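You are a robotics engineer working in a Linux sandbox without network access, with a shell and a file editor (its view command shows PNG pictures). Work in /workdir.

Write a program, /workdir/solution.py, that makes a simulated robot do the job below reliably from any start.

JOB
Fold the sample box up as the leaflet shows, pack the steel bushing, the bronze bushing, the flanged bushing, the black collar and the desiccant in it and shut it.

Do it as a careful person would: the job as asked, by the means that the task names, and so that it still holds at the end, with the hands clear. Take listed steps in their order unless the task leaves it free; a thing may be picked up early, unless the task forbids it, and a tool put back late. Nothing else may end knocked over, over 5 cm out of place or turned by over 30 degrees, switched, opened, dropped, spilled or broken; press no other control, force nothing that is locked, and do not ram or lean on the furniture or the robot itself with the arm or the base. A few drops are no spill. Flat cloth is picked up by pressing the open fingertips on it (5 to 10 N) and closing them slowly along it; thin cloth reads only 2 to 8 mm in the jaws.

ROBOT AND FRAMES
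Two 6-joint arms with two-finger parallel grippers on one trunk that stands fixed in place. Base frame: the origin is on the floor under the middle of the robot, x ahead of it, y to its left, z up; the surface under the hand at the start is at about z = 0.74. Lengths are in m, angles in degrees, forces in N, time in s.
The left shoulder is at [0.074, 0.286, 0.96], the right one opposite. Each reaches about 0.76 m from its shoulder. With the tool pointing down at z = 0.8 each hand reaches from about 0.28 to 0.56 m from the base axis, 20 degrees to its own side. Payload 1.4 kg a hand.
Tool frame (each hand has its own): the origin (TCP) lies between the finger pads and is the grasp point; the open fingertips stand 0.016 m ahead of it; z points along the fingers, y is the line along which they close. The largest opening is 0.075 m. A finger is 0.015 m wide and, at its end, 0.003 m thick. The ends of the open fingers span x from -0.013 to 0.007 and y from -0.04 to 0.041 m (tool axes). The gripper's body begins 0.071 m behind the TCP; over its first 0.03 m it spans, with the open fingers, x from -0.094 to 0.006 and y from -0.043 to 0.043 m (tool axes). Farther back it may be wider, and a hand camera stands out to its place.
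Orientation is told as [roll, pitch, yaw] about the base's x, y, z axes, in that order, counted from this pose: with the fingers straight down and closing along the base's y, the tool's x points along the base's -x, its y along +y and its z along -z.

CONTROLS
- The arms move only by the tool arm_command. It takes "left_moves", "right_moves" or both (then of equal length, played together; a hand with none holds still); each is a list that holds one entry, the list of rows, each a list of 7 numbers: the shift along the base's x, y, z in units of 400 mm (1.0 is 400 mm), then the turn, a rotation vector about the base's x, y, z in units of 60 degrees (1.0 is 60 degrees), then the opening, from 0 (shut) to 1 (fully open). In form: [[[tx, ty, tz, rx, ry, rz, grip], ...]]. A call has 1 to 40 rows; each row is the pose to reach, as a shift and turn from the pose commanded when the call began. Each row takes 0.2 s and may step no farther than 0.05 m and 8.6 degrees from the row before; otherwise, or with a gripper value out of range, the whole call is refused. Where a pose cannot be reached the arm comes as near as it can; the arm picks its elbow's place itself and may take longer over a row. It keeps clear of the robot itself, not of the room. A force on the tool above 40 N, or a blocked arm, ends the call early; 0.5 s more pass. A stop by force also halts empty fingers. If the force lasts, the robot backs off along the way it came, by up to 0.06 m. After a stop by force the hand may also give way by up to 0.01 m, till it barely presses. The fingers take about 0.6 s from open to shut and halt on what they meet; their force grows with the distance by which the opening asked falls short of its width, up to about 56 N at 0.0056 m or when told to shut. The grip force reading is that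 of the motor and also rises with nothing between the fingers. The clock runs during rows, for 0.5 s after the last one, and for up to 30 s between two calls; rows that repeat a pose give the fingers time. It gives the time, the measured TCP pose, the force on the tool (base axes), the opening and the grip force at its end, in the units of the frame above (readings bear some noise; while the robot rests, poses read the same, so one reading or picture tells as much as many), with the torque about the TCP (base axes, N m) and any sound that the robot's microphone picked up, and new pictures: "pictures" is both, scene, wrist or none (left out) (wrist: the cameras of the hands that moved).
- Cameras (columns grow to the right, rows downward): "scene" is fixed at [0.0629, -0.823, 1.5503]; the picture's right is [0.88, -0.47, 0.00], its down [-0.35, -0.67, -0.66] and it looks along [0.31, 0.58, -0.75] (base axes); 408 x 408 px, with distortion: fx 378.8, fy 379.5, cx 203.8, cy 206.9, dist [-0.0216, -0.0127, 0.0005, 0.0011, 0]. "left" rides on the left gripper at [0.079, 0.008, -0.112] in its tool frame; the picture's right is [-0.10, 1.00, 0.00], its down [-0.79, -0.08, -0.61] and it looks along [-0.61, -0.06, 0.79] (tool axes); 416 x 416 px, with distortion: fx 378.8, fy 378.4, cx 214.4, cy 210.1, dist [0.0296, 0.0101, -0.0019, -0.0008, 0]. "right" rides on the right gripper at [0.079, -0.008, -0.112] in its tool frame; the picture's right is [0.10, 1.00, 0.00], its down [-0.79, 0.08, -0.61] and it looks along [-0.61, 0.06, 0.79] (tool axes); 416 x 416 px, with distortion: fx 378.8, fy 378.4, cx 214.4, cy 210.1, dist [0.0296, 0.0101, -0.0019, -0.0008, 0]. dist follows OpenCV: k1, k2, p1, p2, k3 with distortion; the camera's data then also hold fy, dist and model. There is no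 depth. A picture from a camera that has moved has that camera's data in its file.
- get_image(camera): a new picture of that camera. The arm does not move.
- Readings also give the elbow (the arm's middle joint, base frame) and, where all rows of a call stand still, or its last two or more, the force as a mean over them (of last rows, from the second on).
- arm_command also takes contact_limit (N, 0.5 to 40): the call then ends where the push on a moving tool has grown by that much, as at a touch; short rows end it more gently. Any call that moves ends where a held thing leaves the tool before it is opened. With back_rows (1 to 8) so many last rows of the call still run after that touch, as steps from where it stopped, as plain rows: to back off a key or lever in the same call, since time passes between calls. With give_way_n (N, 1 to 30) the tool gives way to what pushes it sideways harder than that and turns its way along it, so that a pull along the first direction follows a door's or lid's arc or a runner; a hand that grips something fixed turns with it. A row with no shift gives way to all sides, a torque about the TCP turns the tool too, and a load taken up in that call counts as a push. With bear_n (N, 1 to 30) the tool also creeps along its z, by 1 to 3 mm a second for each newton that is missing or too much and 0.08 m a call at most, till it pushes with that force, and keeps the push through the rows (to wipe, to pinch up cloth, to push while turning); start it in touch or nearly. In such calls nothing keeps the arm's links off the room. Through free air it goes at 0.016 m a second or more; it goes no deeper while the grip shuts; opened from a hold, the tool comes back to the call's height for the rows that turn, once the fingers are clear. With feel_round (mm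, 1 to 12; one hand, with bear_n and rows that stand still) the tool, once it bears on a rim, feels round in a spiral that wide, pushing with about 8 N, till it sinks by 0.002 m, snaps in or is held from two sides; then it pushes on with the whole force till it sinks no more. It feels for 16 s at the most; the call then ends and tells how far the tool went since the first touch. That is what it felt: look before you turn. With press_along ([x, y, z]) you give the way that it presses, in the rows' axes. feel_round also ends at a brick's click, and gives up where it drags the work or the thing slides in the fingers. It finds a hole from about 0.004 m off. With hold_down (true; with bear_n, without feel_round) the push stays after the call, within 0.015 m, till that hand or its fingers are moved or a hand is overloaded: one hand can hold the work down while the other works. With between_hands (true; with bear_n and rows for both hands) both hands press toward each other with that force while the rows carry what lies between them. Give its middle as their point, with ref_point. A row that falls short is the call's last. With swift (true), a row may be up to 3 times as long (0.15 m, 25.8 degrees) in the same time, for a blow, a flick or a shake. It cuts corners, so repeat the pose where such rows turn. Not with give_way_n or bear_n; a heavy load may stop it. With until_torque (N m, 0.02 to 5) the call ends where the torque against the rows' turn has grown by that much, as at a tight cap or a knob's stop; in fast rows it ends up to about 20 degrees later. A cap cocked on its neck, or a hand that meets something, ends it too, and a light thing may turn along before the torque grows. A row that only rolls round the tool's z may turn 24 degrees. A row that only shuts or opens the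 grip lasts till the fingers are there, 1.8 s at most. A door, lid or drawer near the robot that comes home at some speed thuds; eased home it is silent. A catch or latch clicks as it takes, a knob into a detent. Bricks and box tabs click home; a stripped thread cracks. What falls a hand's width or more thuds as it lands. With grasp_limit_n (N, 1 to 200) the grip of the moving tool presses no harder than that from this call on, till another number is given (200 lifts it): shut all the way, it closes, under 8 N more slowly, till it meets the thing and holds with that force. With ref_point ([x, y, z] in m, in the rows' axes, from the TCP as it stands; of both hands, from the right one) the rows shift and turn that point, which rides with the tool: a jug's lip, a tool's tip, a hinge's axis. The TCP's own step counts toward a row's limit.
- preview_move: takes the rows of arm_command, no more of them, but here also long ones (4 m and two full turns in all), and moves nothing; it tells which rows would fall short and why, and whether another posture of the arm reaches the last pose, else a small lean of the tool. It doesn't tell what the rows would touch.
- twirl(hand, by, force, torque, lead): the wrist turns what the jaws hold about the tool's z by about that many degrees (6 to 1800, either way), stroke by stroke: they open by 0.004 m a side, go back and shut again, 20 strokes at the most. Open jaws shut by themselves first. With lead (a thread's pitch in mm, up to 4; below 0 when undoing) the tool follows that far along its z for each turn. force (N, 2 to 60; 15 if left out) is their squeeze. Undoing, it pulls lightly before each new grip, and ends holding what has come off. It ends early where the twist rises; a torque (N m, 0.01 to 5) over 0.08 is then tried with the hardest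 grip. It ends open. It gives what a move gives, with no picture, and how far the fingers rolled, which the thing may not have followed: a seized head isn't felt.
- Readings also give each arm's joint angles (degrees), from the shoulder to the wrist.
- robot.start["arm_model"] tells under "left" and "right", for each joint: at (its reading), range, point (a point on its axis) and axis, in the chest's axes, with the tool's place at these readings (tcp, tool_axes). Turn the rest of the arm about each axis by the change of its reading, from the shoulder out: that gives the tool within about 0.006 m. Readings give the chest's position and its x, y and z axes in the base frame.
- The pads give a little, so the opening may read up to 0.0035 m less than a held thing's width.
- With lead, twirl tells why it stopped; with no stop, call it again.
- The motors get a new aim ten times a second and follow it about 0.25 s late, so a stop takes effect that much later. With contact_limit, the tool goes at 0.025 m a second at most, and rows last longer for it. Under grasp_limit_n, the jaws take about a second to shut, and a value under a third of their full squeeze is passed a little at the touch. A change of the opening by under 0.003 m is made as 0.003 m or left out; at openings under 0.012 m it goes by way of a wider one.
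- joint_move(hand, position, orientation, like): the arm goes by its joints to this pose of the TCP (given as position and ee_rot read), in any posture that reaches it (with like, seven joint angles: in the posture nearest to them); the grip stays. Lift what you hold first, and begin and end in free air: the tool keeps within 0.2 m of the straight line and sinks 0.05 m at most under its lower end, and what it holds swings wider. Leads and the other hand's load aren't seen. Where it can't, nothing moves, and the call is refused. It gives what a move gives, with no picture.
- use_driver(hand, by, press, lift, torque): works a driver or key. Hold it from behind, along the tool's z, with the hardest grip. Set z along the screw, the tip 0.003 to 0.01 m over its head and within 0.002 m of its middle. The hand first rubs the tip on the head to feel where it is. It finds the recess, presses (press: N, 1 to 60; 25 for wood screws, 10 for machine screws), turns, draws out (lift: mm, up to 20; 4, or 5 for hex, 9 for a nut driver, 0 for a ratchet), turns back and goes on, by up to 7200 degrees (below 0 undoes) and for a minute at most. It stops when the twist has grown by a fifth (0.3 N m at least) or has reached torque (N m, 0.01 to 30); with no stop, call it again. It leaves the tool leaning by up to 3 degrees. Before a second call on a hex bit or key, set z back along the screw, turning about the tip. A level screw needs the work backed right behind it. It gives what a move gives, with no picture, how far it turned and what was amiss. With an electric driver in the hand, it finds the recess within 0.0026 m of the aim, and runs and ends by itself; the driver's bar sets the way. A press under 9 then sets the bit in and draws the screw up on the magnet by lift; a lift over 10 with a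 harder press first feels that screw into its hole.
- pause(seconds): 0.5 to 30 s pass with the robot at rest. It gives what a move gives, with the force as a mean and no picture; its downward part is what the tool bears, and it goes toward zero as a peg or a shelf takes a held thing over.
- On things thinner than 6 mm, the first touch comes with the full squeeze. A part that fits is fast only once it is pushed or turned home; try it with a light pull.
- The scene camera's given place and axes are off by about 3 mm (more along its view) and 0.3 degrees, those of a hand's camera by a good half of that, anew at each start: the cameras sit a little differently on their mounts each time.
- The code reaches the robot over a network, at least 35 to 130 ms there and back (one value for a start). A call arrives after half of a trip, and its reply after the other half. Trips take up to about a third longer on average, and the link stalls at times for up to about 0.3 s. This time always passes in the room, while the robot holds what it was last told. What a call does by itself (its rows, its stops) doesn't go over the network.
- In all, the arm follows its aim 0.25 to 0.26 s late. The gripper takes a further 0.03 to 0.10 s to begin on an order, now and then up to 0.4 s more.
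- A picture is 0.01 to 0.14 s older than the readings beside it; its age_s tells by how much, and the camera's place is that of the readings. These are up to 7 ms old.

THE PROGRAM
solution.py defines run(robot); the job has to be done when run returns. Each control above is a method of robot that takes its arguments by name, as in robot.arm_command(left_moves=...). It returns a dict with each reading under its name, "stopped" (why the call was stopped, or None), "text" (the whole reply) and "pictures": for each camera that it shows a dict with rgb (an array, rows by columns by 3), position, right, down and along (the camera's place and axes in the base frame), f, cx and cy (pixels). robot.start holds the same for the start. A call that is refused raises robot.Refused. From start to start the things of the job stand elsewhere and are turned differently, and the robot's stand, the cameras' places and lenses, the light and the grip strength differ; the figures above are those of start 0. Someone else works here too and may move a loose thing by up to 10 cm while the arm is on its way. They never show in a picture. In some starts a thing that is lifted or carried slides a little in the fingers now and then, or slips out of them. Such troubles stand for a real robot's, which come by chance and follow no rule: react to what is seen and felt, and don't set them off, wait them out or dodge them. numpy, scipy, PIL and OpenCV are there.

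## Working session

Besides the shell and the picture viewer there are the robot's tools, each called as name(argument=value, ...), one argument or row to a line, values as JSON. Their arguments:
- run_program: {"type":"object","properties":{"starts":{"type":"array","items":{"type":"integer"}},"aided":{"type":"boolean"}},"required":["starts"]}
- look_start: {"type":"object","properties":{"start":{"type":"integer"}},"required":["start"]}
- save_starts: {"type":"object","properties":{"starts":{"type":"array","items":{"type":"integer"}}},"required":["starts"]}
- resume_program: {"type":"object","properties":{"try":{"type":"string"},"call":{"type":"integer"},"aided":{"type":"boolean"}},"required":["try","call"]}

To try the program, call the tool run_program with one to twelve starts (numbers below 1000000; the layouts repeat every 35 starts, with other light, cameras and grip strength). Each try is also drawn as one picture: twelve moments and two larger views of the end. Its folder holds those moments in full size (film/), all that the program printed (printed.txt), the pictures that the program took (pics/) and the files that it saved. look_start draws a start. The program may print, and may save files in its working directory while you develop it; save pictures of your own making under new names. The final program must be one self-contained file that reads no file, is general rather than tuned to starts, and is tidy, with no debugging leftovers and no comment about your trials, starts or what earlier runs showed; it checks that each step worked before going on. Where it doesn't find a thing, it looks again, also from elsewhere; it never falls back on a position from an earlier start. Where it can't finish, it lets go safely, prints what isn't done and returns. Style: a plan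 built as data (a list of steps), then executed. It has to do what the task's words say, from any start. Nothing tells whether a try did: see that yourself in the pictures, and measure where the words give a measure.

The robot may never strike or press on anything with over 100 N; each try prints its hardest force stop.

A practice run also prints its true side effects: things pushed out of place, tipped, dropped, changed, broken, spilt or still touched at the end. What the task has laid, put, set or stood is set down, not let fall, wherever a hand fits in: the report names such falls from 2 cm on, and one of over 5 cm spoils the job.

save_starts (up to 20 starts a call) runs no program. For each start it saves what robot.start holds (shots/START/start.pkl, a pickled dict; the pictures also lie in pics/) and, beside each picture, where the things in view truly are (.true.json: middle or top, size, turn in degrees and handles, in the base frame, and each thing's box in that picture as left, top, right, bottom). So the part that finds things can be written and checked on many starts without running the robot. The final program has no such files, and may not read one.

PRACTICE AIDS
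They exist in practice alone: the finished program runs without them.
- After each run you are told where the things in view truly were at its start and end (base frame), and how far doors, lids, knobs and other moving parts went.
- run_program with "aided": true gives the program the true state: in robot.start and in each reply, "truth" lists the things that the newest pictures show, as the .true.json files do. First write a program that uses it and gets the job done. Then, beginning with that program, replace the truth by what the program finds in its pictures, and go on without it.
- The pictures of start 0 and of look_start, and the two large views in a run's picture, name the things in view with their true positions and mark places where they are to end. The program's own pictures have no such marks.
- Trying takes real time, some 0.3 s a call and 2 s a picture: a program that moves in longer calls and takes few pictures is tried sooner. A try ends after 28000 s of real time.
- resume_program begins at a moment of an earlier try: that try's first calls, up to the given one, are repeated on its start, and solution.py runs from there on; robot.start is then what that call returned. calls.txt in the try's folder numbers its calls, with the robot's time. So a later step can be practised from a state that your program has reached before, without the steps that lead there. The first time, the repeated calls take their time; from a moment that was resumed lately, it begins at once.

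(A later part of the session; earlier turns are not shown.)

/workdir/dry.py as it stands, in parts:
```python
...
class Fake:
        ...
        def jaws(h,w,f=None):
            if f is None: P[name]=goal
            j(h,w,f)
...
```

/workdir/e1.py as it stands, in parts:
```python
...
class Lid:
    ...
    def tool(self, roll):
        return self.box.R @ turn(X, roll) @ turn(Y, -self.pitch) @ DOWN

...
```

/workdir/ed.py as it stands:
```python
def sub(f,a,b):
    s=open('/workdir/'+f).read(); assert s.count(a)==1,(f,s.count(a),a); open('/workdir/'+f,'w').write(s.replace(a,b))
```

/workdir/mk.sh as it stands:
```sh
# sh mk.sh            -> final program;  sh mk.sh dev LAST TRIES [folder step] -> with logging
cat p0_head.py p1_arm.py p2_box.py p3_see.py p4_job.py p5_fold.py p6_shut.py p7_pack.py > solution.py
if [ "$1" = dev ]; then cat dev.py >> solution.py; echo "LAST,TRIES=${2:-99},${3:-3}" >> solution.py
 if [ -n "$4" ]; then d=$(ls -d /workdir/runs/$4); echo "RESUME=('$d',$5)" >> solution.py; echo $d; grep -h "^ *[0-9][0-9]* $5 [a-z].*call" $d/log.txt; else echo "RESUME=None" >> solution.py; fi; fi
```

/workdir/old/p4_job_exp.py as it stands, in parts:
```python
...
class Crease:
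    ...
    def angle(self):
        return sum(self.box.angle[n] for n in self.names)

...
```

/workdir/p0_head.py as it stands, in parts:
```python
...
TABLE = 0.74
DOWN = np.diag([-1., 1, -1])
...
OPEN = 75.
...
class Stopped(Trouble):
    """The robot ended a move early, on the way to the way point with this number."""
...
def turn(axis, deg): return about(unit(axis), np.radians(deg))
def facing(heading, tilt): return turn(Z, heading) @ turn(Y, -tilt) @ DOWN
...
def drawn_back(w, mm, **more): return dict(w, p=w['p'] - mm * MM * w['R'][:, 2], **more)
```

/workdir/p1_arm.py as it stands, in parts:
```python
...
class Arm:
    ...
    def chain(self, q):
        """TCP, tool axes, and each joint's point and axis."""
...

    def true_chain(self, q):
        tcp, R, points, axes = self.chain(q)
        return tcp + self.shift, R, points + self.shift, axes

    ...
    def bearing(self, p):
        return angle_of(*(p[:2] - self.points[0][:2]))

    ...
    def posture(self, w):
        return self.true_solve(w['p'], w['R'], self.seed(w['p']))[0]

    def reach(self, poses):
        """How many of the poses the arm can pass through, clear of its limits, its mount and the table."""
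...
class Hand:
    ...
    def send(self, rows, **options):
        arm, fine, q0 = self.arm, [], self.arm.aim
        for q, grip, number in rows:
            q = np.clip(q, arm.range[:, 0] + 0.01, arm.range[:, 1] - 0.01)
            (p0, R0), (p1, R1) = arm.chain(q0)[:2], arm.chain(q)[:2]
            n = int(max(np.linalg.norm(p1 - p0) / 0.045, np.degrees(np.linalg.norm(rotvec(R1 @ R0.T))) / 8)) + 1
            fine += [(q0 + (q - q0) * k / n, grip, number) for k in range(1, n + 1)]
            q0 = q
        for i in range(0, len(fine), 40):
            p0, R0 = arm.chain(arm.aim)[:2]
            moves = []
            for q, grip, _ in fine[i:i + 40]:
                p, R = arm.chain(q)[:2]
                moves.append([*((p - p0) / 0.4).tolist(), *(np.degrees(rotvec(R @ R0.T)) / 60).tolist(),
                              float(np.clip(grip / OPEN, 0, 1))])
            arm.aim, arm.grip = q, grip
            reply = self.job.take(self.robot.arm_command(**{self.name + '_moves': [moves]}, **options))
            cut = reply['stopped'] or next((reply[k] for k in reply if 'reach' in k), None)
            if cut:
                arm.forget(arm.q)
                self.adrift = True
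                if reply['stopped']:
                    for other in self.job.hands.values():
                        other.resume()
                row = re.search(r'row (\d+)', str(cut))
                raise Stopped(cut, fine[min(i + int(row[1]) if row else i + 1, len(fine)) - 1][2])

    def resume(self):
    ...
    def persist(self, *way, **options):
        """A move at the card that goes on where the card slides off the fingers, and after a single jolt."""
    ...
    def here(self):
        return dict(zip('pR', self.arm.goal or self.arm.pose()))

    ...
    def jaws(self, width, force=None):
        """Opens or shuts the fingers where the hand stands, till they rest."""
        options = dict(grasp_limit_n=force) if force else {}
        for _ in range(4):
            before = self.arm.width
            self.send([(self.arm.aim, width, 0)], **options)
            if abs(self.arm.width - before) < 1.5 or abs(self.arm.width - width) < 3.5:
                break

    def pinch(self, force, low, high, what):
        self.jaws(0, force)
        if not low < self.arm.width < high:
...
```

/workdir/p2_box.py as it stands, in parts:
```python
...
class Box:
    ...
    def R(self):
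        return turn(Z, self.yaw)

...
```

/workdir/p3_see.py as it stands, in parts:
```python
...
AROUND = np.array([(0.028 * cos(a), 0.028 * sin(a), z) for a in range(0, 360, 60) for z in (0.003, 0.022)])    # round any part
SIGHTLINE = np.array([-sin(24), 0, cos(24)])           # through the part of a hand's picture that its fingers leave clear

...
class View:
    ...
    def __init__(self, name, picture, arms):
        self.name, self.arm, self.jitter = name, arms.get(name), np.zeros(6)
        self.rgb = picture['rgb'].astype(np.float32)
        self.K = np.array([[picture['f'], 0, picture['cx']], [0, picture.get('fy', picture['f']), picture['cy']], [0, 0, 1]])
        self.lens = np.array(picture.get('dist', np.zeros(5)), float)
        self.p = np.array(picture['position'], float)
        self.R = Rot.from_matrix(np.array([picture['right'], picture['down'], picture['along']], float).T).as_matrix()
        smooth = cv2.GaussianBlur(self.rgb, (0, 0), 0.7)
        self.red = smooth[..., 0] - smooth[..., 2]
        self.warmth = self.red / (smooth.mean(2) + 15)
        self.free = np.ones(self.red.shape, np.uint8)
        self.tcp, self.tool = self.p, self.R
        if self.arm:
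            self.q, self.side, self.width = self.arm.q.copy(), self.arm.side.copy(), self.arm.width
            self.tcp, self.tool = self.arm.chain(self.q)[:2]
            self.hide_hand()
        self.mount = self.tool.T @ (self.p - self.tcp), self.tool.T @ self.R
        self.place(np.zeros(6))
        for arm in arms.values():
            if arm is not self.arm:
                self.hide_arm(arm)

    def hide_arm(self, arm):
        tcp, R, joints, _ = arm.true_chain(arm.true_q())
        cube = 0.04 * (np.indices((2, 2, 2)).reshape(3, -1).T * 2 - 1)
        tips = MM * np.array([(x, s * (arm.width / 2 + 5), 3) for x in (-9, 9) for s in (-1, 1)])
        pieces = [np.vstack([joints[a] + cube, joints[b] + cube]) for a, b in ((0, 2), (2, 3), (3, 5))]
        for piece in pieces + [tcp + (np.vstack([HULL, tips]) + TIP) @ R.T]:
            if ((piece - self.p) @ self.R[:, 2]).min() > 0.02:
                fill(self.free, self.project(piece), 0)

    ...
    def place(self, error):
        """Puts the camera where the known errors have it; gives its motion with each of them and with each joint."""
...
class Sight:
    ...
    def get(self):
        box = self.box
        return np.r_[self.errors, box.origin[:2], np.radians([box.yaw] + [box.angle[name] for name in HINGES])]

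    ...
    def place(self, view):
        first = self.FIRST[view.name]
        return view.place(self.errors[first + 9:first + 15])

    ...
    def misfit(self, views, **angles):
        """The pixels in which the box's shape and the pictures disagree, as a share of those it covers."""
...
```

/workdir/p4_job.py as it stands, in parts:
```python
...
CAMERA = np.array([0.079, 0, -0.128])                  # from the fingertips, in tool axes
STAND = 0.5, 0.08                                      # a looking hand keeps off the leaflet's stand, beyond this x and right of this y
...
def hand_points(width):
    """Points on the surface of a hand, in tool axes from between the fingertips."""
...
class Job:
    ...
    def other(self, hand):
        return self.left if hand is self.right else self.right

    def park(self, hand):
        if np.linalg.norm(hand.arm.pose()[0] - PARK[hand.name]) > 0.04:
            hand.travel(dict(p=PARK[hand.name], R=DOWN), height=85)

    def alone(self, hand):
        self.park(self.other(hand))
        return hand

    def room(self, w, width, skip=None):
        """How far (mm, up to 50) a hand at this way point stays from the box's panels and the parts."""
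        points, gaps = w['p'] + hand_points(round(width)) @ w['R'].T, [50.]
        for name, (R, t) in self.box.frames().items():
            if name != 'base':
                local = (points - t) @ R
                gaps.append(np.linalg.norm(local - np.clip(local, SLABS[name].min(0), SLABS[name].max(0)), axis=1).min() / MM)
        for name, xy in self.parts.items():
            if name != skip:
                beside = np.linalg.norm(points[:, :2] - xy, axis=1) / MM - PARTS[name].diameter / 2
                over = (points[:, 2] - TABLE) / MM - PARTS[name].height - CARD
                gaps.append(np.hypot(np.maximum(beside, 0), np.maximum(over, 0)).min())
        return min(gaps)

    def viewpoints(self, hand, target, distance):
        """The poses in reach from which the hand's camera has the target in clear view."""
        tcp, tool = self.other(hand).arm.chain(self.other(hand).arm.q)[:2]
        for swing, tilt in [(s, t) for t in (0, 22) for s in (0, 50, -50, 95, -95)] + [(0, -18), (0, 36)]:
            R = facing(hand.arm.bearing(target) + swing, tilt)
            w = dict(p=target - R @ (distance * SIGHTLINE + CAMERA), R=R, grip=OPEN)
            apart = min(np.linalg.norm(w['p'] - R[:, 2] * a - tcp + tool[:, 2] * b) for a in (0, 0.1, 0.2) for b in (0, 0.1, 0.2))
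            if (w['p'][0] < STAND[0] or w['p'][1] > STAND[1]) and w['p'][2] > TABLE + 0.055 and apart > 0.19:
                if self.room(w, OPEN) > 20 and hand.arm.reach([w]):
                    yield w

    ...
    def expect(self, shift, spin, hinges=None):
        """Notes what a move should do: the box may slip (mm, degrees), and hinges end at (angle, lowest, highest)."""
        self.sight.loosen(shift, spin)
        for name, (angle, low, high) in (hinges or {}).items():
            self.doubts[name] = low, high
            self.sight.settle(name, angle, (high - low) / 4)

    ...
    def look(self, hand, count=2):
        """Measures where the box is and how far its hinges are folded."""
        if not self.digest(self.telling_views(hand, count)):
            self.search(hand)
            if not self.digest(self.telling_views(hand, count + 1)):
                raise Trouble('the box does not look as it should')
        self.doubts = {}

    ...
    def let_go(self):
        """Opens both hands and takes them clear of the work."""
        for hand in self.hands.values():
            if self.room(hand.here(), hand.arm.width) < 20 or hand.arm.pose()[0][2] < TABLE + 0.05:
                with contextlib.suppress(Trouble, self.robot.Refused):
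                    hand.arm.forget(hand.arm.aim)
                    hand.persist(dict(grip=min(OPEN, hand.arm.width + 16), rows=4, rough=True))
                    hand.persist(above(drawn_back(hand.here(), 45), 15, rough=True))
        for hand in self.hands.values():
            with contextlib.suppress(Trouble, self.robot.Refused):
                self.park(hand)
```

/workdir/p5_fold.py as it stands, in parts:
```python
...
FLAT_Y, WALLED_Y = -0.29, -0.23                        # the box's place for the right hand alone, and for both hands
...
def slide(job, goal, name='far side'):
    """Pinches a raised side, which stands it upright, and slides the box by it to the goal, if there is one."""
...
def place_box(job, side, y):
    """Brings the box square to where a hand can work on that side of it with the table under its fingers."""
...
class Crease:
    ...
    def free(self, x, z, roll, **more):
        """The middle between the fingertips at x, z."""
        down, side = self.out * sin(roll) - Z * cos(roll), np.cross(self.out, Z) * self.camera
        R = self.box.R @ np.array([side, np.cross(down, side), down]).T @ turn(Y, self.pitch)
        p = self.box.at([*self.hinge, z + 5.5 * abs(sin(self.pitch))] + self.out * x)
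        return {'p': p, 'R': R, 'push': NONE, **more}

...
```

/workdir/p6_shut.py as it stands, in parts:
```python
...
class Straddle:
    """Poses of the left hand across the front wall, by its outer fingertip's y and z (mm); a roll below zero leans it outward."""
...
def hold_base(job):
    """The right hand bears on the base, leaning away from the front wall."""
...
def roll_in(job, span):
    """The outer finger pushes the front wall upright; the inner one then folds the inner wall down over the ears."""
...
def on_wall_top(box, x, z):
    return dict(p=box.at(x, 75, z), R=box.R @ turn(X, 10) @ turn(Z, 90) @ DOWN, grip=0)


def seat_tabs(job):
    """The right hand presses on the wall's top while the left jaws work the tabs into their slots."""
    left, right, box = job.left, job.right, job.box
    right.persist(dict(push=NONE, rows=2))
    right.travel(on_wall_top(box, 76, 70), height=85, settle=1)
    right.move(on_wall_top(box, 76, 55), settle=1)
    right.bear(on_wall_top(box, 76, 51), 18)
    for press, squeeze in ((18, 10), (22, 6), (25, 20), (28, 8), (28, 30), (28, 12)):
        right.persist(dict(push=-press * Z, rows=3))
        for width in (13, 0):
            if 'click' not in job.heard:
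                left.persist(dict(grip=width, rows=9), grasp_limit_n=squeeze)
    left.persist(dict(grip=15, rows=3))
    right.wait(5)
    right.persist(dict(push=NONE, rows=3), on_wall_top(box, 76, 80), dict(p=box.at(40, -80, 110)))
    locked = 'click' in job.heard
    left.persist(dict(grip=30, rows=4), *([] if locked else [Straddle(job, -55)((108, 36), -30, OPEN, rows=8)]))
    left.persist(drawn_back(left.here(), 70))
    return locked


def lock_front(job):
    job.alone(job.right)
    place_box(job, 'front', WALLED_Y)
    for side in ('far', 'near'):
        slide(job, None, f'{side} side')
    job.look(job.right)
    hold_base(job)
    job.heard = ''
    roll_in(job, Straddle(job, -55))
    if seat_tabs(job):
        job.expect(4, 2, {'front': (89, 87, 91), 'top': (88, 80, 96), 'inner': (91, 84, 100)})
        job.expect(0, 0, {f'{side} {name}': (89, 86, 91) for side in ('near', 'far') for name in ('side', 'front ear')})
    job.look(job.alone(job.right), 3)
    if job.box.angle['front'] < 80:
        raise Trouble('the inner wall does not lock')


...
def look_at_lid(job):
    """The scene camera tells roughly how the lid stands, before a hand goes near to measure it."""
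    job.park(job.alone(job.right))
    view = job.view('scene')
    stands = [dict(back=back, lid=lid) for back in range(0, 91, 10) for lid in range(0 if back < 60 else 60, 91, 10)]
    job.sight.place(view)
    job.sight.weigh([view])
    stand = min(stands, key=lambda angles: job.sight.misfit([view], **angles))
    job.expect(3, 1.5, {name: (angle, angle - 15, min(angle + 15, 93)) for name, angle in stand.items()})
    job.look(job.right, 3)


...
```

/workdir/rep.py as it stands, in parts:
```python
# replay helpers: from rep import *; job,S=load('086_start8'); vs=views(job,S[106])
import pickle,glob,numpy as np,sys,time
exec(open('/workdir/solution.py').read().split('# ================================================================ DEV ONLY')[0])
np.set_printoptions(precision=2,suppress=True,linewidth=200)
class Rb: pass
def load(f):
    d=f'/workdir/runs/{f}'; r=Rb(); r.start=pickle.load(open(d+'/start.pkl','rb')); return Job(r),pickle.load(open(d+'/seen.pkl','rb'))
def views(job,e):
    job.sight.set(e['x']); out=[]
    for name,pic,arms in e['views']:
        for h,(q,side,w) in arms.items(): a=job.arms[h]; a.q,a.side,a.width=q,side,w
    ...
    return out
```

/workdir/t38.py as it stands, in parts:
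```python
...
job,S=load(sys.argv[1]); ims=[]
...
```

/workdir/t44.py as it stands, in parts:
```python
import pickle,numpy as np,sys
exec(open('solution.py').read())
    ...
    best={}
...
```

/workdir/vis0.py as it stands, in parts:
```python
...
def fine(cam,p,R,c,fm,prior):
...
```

```bash
cd /workdir && cat > /tmp/e4.py <<'EOF'
from ed import sub
sub('p1_arm.py', """                raise Stopped(cut, fine[min(i + int(row[1]) if row else i + 1, len(fine)) - 1][2])
""", """                last = min(i + int(row[1]) if row else i + 1, len(fine)) - 1
                if 'would meet' in str(cut):
                    self.send(fine[max(0, last - 4):max(0, last - 1)][::-1])
                raise Stopped(cut, fine[last][2])
""")
sub('p1_arm.py', """            self.send([(self.arm.aim, width, 0)], **options)
            if abs""", """            try:
                self.send([(self.arm.aim, width, 0)], **options)
            except Stopped as stop:
                if 'short by' not in str(stop):
                    raise
            if abs""")
sub('p1_arm.py', """    def true_chain(self, q):""", """    def spine(self, q):
        \"\"\"Points along the arm's links and its hand.\"\"\"
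        tcp, _, points, _ = self.chain(q)
        knots = [*points[[0, 2, 3, 5]], tcp]
        return np.vstack([np.linspace(a, b, 8) for a, b in zip(knots, knots[1:])])

    def true_chain(self, q):""")
sub('p4_job.py', """        tcp, tool = self.other(hand).arm.chain(self.other(hand).arm.q)[:2]
""", """        arm, other = hand.arm, self.other(hand).arm
        apart = lambda w: np.linalg.norm(arm.spine(arm.posture(w))[:, None] - other.spine(other.q), axis=2).min()
""")
sub('p4_job.py', """            R = facing(hand.arm.bearing(target) + swing, tilt)
""", """            R = facing(arm.bearing(target) + swing, tilt)
""")
sub('p4_job.py', """            apart = min(np.linalg.norm(w['p'] - R[:, 2] * a - tcp + tool[:, 2] * b) for a in (0, 0.1, 0.2) for b in (0, 0.1, 0.2))
            if (w['p'][0] < STAND[0] or w['p'][1] > STAND[1]) and w['p'][2] > TABLE + 0.055 and apart > 0.19:
                if self.room(w, OPEN) > 20 and hand.arm.reach([w]):
""", """            if (w['p'][0] < STAND[0] or w['p'][1] > STAND[1]) and w['p'][2] > TABLE + 0.055:
                if self.room(w, OPEN) > 20 and arm.reach([w]) and apart(w) > 0.18:
""")
sub('p4_job.py', """        for hand in self.hands.values():
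            if self.room(hand.here()""", """        for hand in (self.right, self.left):
            if self.room(hand.here()""")
sub('p4_job.py', """        for hand in self.hands.values():
            with contextlib.suppress(Trouble, self.robot.Refused):
                self.park(hand)""", """        for hand in (self.right, self.left, self.right):
            with contextlib.suppress(Trouble, self.robot.Refused):
                self.park(hand)""")
sub('p3_see.py', """        self.place(np.zeros(6))
        for arm in arms.values():
""", """        self.place(np.zeros(6))
        self.hide_surroundings()
        for arm in arms.values():
""")
sub('p3_see.py', """    def hide_arm(self, arm):
""", """    def hide_surroundings(self):
        rows, columns = np.indices(self.free.shape)
        rays = np.dstack([columns, rows, np.ones_like(rows)]) @ np.linalg.inv(self.K).T @ self.R.T
        self.free[self.p[1] + rays[..., 1] * (TABLE - self.p[2]) / np.minimum(rays[..., 2], -0.01) < TABLE_END] = 0

    def hide_arm(self, arm):
""")
sub('p3_see.py', """SIGHTLINE =""", """TABLE_END = -0.8                                       # right of this y other furniture may stand, in the colour of card
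SIGHTLINE =""")
sub('p6_shut.py', "R=box.R @ turn(X, 10) @ turn(Z, 90) @ DOWN, grip=0)", "R=box.R @ turn(X, 19) @ turn(Z, 90) @ DOWN, grip=0)")
sub('p6_shut.py', """    left.persist(dict(grip=15, rows=3))
""", """    left.jaws(15)
""")
sub('p6_shut.py', """    locked = 'click' in job.heard
    left.persist(dict(grip=30, rows=4), *([] if locked else [Straddle(job, -55)((108, 36), -30, OPEN, rows=8)]))
    left.persist(drawn_back(left.here(), 70))
    return locked
""", """    left.persist(dict(grip=30, rows=4), *([] if 'click' in job.heard else [Straddle(job, -55)((108, 36), -30, OPEN, rows=8)]))
    left.persist(drawn_back(left.here(), 70))
""")
sub('p6_shut.py', """    job.alone(job.right)
    place_box(job, 'front', WALLED_Y)
    for side in ('far', 'near'):
        slide(job, None, f'{side} side')
    job.look(job.right)
    hold_base(job)
    job.heard = ''
    roll_in(job, Straddle(job, -55))
    if seat_tabs(job):
        job.expect(4, 2, {'front': (89, 87, 91), 'top': (88, 80, 96), 'inner': (91, 84, 100)})
        job.expect(0, 0, {f'{side} {name}': (89, 86, 91) for side in ('near', 'far') for name in ('side', 'front ear')})
    job.look""", """    if job.box.angle['front'] > 80:
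        return
    job.alone(job.right)
    place_box(job, 'front', WALLED_Y)
    for side in ('far', 'near'):
        slide(job, None, f'{side} side')
    job.look(job.right)
    hold_base(job)
    job.heard = ''
    try:
        roll_in(job, Straddle(job, -55))
        seat_tabs(job)
    finally:
        if 'click' in job.heard:
            job.expect(4, 2, {'front': (89, 87, 91), 'top': (88, 80, 96), 'inner': (91, 84, 100)})
            job.expect(0, 0, {f'{side} {name}': (89, 86, 91) for side in ('near', 'far') for name in ('side', 'front ear')})
    job.look""")
EOF
python3 /tmp/e4.py; sh mk.sh; timeout 500 python3 dry.py 24 2>&1 | tail -3; grep -h "see#\(2\|5\|21\) s1" runs/099_start14/log.txt; for s in 14 15 16 17 20 21; do echo $s $(grep -h "mis0.\(0[7-9]\|[1-9]\)" runs/099_start$s/log.txt | awk '{print $2,$3,$4}'); done; cat t38.py | head -30
```

```text
   !! the lid does not stay shut <module>:59/close_lid:224 [ 26.   8. 128.  32. 110.  62.]
24 shut the lid TROUBLE the lid does not stay shut
24 done t2118 n653 p151 cpu33
  80   see#2 s1 mis0.46 REJECT d3,-24,-4.4
 114   see#5 s1 mis0.52 REJECT d-2,1,1.4
 399   see#21 s1 mis0.46 REJECT d2,-2,-0.5
14 see#2 s1 mis0.46 see#5 s1 mis0.52 see#21 s1 mis0.46 see#99 r2 mis0.10 see#119 r2 mis0.08
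15 see#27 r1 mis0.07
16 see#5 s1 mis0.07 see#22 s1 mis0.07 see#115 r2 mis0.07
17
20 see#125 r2 mis0.11 see#126 r3 mis0.38 see#127 r3 mis0.47 see#128 r4 mis0.09
21 see#95 r2 mis0.13
# draw the fit: python3 t38.py run k...
from rep import *
job,S=load(sys.argv[1]); ims=[]
for k in sys.argv[2:]:
    e=S[int(k)]; vs=views(job,e); job.sight.cov=e['cov'].copy(); m=job.sight.update(vs,e['doubts']); b=job.box
    print(k,'mis %.3f'%m,((b.origin-e['true'][0])[:2]*1000).round(1),{n:(round(b.angle[n]),round(e['true'][2][n])) for n in e['doubts']})
    for v in vs:
        im=cv2.resize(v.rgb[...,::-1].astype(np.uint8),None,fx=2,fy=2); fr=b.frames()
        for name,(R,t) in fr.items():
            uv=v.project(SLABS[name]@R.T+t)*2+.5
            for h in (0,1): cv2.polylines(im,[np.round(uv[h::2]).astype(np.int32)],True,(255,0,0),1)
        names,pts,nr,sh=v.edges(fr,3)
        for n,p in zip(names,v.project(pts)*2+.5): cv2.circle(im,tuple(p.astype(int)),2,[(0,0,255),(0,255,0),(0,255,255)][0 if n==0 else 1 if 'side' in list(PANELS)[n] else 2],-1)
        ims.append(im[:832,:832] if im.shape[0]>=832 else cv2.resize(im,(832,832)))
while len(ims)%2: ims.append(0*ims[0])
cv2.imwrite('v/a.png',cv2.resize(np.vstack([np.hstack(ims[i:i+2]) for i in range(0,len(ims),2)]),None,fx=.75,fy=.75,interpolation=cv2.INTER_AREA))
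```

```bash
cd /workdir && python3 t38.py 099_start14 2 5 21 99 119; python3 t38.py 099_start20 125 128;  python3 t38.py 099_start16 5 94 115; python3 t38.py 099_start21 95; grep -A3 "see#95" runs/099_start21/log.txt | cut -c1-200; python3 - <<'EOF'
import cv2; im=cv2.imread('/workdir/v/a.png'); cv2.imwrite('/workdir/v/a.png',cv2.resize(im,None,fx=.7,fy=.7,interpolation=cv2.INTER_AREA))
EOF
```

```text
2 mis 0.282 [ 1.4 -1.5] {}
5 mis 0.252 [-0.8 -2.3] {}
21 mis 0.191 [ 2.3 -2.3] {}
99 mis 0.063 [-3.4 -3.8] {'back': (36, 35), 'lid': (4, 6), 'top': (82, 87), 'inner': (93, 92)}
119 mis 0.034 [-1.1 -0.7] {}
125 mis 0.058 [-2.2 -1. ] {}
128 mis 0.053 [-2.3 -2.1] {}
5 mis 0.066 [-0.3 -0.6] {}
94 mis 0.014 [-2.5 -2.1] {'back': (37, 35), 'lid': (4, 6), 'top': (87, 90), 'inner': (93, 89)}
115 mis 0.083 [-1.5 -1. ] {}
95 mis 0.081 [-5.2 -4.4] {'back': (37, 35), 'lid': (5, 8), 'top': (87, 87), 'inner': (93, 92)}
2309   see#95 r2 mis0.13 REJECT d-5,-4,3.3 at 387,-227,-3 top=87~4/87 in=93~4/92? bk=38~14/35 lid=2~6/8
2347   see#96 r3 mis0.03  d0,-2,-0.0 at 387,-227,-3 top=85~4/87 in=93~5/92 bk=35~1/35 lid=8~1/8
2350 19 press the front wall home call 830 
2360   see#97 r1 mis0.00  d0,-1,-0.1
```

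View /workdir/v/a.png

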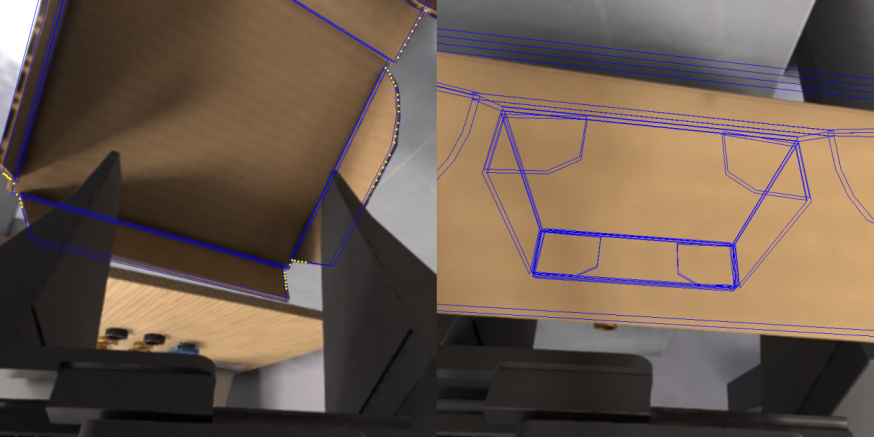

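```bash
cd /workdir && cat > /tmp/e5.py <<'EOF'
from ed import sub
sub('p4_job.py', """        \"\"\"How far (mm, up to 50) a hand at this way point stays from the box's panels and the parts.\"\"\"
        points, gaps = w['p'] + hand_points(round(width)) @ w['R'].T, [50.]
""", """        \"\"\"How far (mm) a hand at this way point stays from the box's panels and the parts.\"\"\"
        return self.gap(w['p'] + hand_points(round(width)) @ w['R'].T, skip)

    def gap(self, points, skip=None):
        gaps = []
""")
sub('p4_job.py', """                if self.room(w, OPEN) > 20 and arm.reach([w]) and apart(w) > 0.18:
""", """                if self.room(w, OPEN) > 20 and self.gap(w['p'] + CAMERA[None] @ R.T) > 100 and arm.reach([w]) and apart(w) > 0.18:
""")
sub('p6_shut.py', """    stand = min(stands, key=lambda angles: job.sight.misfit([view], **angles))
""", """    stand = min(stands, key=lambda angles: job.sight.misfit([view], **angles) - 0.04 * (angles == stands[-1]))
""")
EOF
python3 /tmp/e5.py; sh mk.sh dev 99 3; python3 - <<'EOF'
import pickle,numpy as np,glob,json
for f in sorted(glob.glob('runs/09[0-9]_start*')):
    try: S=pickle.load(open(f+'/seen.pkl','rb'))
    except Exception as e: continue
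    last={}; out=[]
    for e in S:
        for n,(c,t) in e.get('parts',{}).items():
            if n in last and 0.003<np.linalg.norm(c-last[n]) and not (c[1]<-0.15 or (c[1]<0.08 and .33<c[0]<.48)): out.append((int(e['t']),n[:5],(last[n][:2]*1000).round().tolist(),(c[:2]*1000).round().tolist()))
            last[n]=c
    if out: print(f,out)
P={}
for s in range(35):
    j=json.load(open(f'shots/{s}/pics/000_scene.json')); P[s]=np.round(j['position'],2).tolist()
print({s:p for s,p in P.items() if p[1]>-0.5})
EOF
grep -l "held thing" runs/09*/log.txt | wc -l; grep -h "cut.*carry" runs/*/log.txt | cut -c1-170 | tail
```

```text
runs/090_start34 [(160, 'steel', [327.0, -66.0], [324.0, 48.0]), (2251, 'flang', [530.0, 3.0], [531.0, 0.0])]
runs/090_start43 [(198, 'black', [444.0, -42.0], [496.0, 178.0])]
runs/091_start0 [(166, 'bronz', [490.0, -59.0], [321.0, 162.0])]
runs/091_start33 [(192, 'bronz', [411.0, -73.0], [526.0, 200.0]), (217, 'black', [305.0, -48.0], [325.0, 278.0])]
runs/094_start0 [(166, 'bronz', [490.0, -59.0], [320.0, 162.0])]
runs/097_start10 [(2577, 'desic', [642.0, 154.0], [647.0, 144.0])]
runs/097_start9 [(3004, 'flang', [298.0, 120.0], [295.0, 119.0]), (3249, 'flang', [293.0, 118.0], [290.0, 117.0]), (4207, 'flang', [285.0, 115.0], [280.0, 117.0])]
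runs/099_start21 [(2536, 'desic', [652.0, 60.0], [653.0, 53.0])]
{8: [0.32, 0.49, 1.72], 9: [0.44, 0.52, 1.57], 14: [0.39, 0.61, 1.38], 27: [0.29, 0.66, 1.64], 28: [0.25, 0.58, 1.67]}
16
2173   cut ['pack', 'carry', 'travel'] stopped in row 8 (right hand): the held thing left the tool; the commanded pose is now the measured one
2950   cut ['f', 'pack', 'carry'] row 1 (row 1: the arm can't take that pose from this posture; short by 0.0 m and 4.0 degrees)
3232   cut ['pack', 'carry', 'pinch'] stopped in row 1 (right hand): the held thing left the tool; the commanded pose is now the measured one
2736   cut ['f', 'pack', 'carry'] row 1 (row 1: the arm can't take that pose from this posture; short by 0.0 m and 4.0 degrees)
```

```bash
cd /workdir && f=$(grep -l "^2173 .*cut.*carry" runs/*/log.txt); echo $f; grep -B3 -A22 "^2173 .*cut.*carry" $f | cut -c1-150; grep -h "REJECT" runs/09*/log.txt | grep -v " s1 " | cut -c1-90 | head -20
```

```text
runs/086_start22/log.txt
2155   parts#97 r1 flang:-9,-1
2157 22 pack the black collar call 855 
2164   parts#98 r1 black:-7,0
2173   cut ['pack', 'carry', 'travel'] stopped in row 8 (right hand): the held thing left the tool; the commanded pose is now the measured one
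2190   parts#99 r3 steel:-5,-1 bronz:-8,-1 flang:-5,-2 black:- desic:-
2199   parts#100 l1 black:- desic:-10,0
2203   parts#101 l2 black:-3,-1 desic:-10,0
2207   parts#102 l3 black:-3,-1 desic:-9,-1
2211   parts#103 l4 black:-3,-1 desic:-9,-1
2222   parts#104 r1 black:-6,0
2241   parts#105 r1 black:-8,-2
2243 23 pack the desiccant call 901 
2252   parts#106 l1 desic:-6,1
2270   parts#107 l1 desic:-5,-3
2280   parts#108 r1 desic:-7,-1
2298   parts#109 r1 desic:-8,-1
2299 24 check the contents call 934 
2311   parts#110 r3 steel:-5,-1 bronz:-6,-1 flang:-5,-2 black:-5,-1 desic:-4,-1
2313 25 shut the lid call 941 
2320   see#111 r2 mis0.02  d-5,-4,-0.2
2337   cut ['attempt', 'f', 'close_lid'] stopped in row 7 (left hand): the held thing left the tool; the commanded pose is now the measured one
2337   TROUBLE stopped in row 7 (left hand): the held thing left the tool; the commanded pose is now the measured one
2369   see#112 r3 mis0.07  d-7,-2,-0.0
2380   see#113 r2 mis0.04  d-7,-1,-0.1
2414   cut ['f', 'close_lid', 'persist'] stopped in row 14 (right hand): the force on the tool passed its limit at 40 N (the readings are from after t
2415   cut ['f', 'close_lid', 'persist'] stopped in row 4 (right hand): the force on the tool passed its limit at 46 N (the readings are from after th
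 705   see#37 r1 mis0.12 REJECT d-2,-3,-0.3
3253   see#55 r3 mis0.17 REJECT d3,-38,-6.4 at 368,-203,5 bk=72~1/52 lid=53~2/57 nbe=82~3/
3272   see#56 r4 mis0.65 REJECT d97,32,-46.0 at 369,-203,5 bk=72~1/52 lid=53~2/57 nbe=82~3
2912   see#130 r3 mis0.12 REJECT d-5,-32,6.5 at 386,-190,-7 top=88~2/92 in=91~2/87 bk=70~7
2936   see#131 r4 mis0.14 REJECT d-8,-34,6.3 at 403,-158,-14 top=88~2/92 in=91~2/87 bk=66~
3044   see#134 r3 mis0.27 REJECT d-10,5,-3.1 at 412,-161,-11 top=88~2/92 in=91~2/87 bk=50~
3068   see#135 r4 mis0.13 REJECT d0,6,0.1 at 412,-161,-11 top=88~2/92 in=91~2/87 bk=48~5/1
2994   see#128 r3 mis0.20 REJECT d-3,-2,0.1 at 387,-232,-3 bk=90~4/87 lid=0~7/91 fl=85~1/8
3027   see#129 r4 mis0.38 REJECT d-1,-3,-0.3 at 387,-232,-3 bk=91~4/87 lid=2~7/91 fl=85~1/
3046   see#130 r3 mis0.35 REJECT d-1,-3,-0.3 at 387,-232,-3 bk=91~4/87 lid=2~7/91
3076   see#131 r4 mis0.31 REJECT d-1,-3,-0.4 at 387,-232,-3 bk=92~3/87 lid=2~6/91 fl=85~1/
3096   see#132 r3 mis0.17 REJECT d-1,-3,-0.4 at 387,-232,-3 bk=92~3/87 lid=2~6/91
3127   see#133 r4 mis0.32 REJECT d-1,-3,-0.2 at 387,-232,-3 bk=92~3/87 lid=2~6/91 fl=85~1/
2705   see#55 r2 mis0.13 REJECT d-2,0,-0.2 at 402,-237,-4 top=89~3/95 in=90~3/84
2820   see#125 r2 mis0.11 REJECT d-2,-1,-0.5
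2834   see#126 r3 mis0.38 REJECT d-29,-19,45.3 at 390,-235,0 top=89~3/95 in=90~3/84
2859   see#127 r3 mis0.47 REJECT d-29,-19,45.3 at 390,-235,0 top=89~3/95 in=90~3/84
2309   see#95 r2 mis0.13 REJECT d-5,-4,3.3 at 387,-227,-3 top=87~4/87 in=93~4/92? bk=38~14
```

```bash
cd /workdir
sh mk.sh; timeout 500 python3 dry.py 27 2>&1 | tail -2; sh mk.sh dev 99 3
```

```text
27 shut the lid TROUBLE the lid does not stay shut
27 done t2218 n701 p154 cpu39
```

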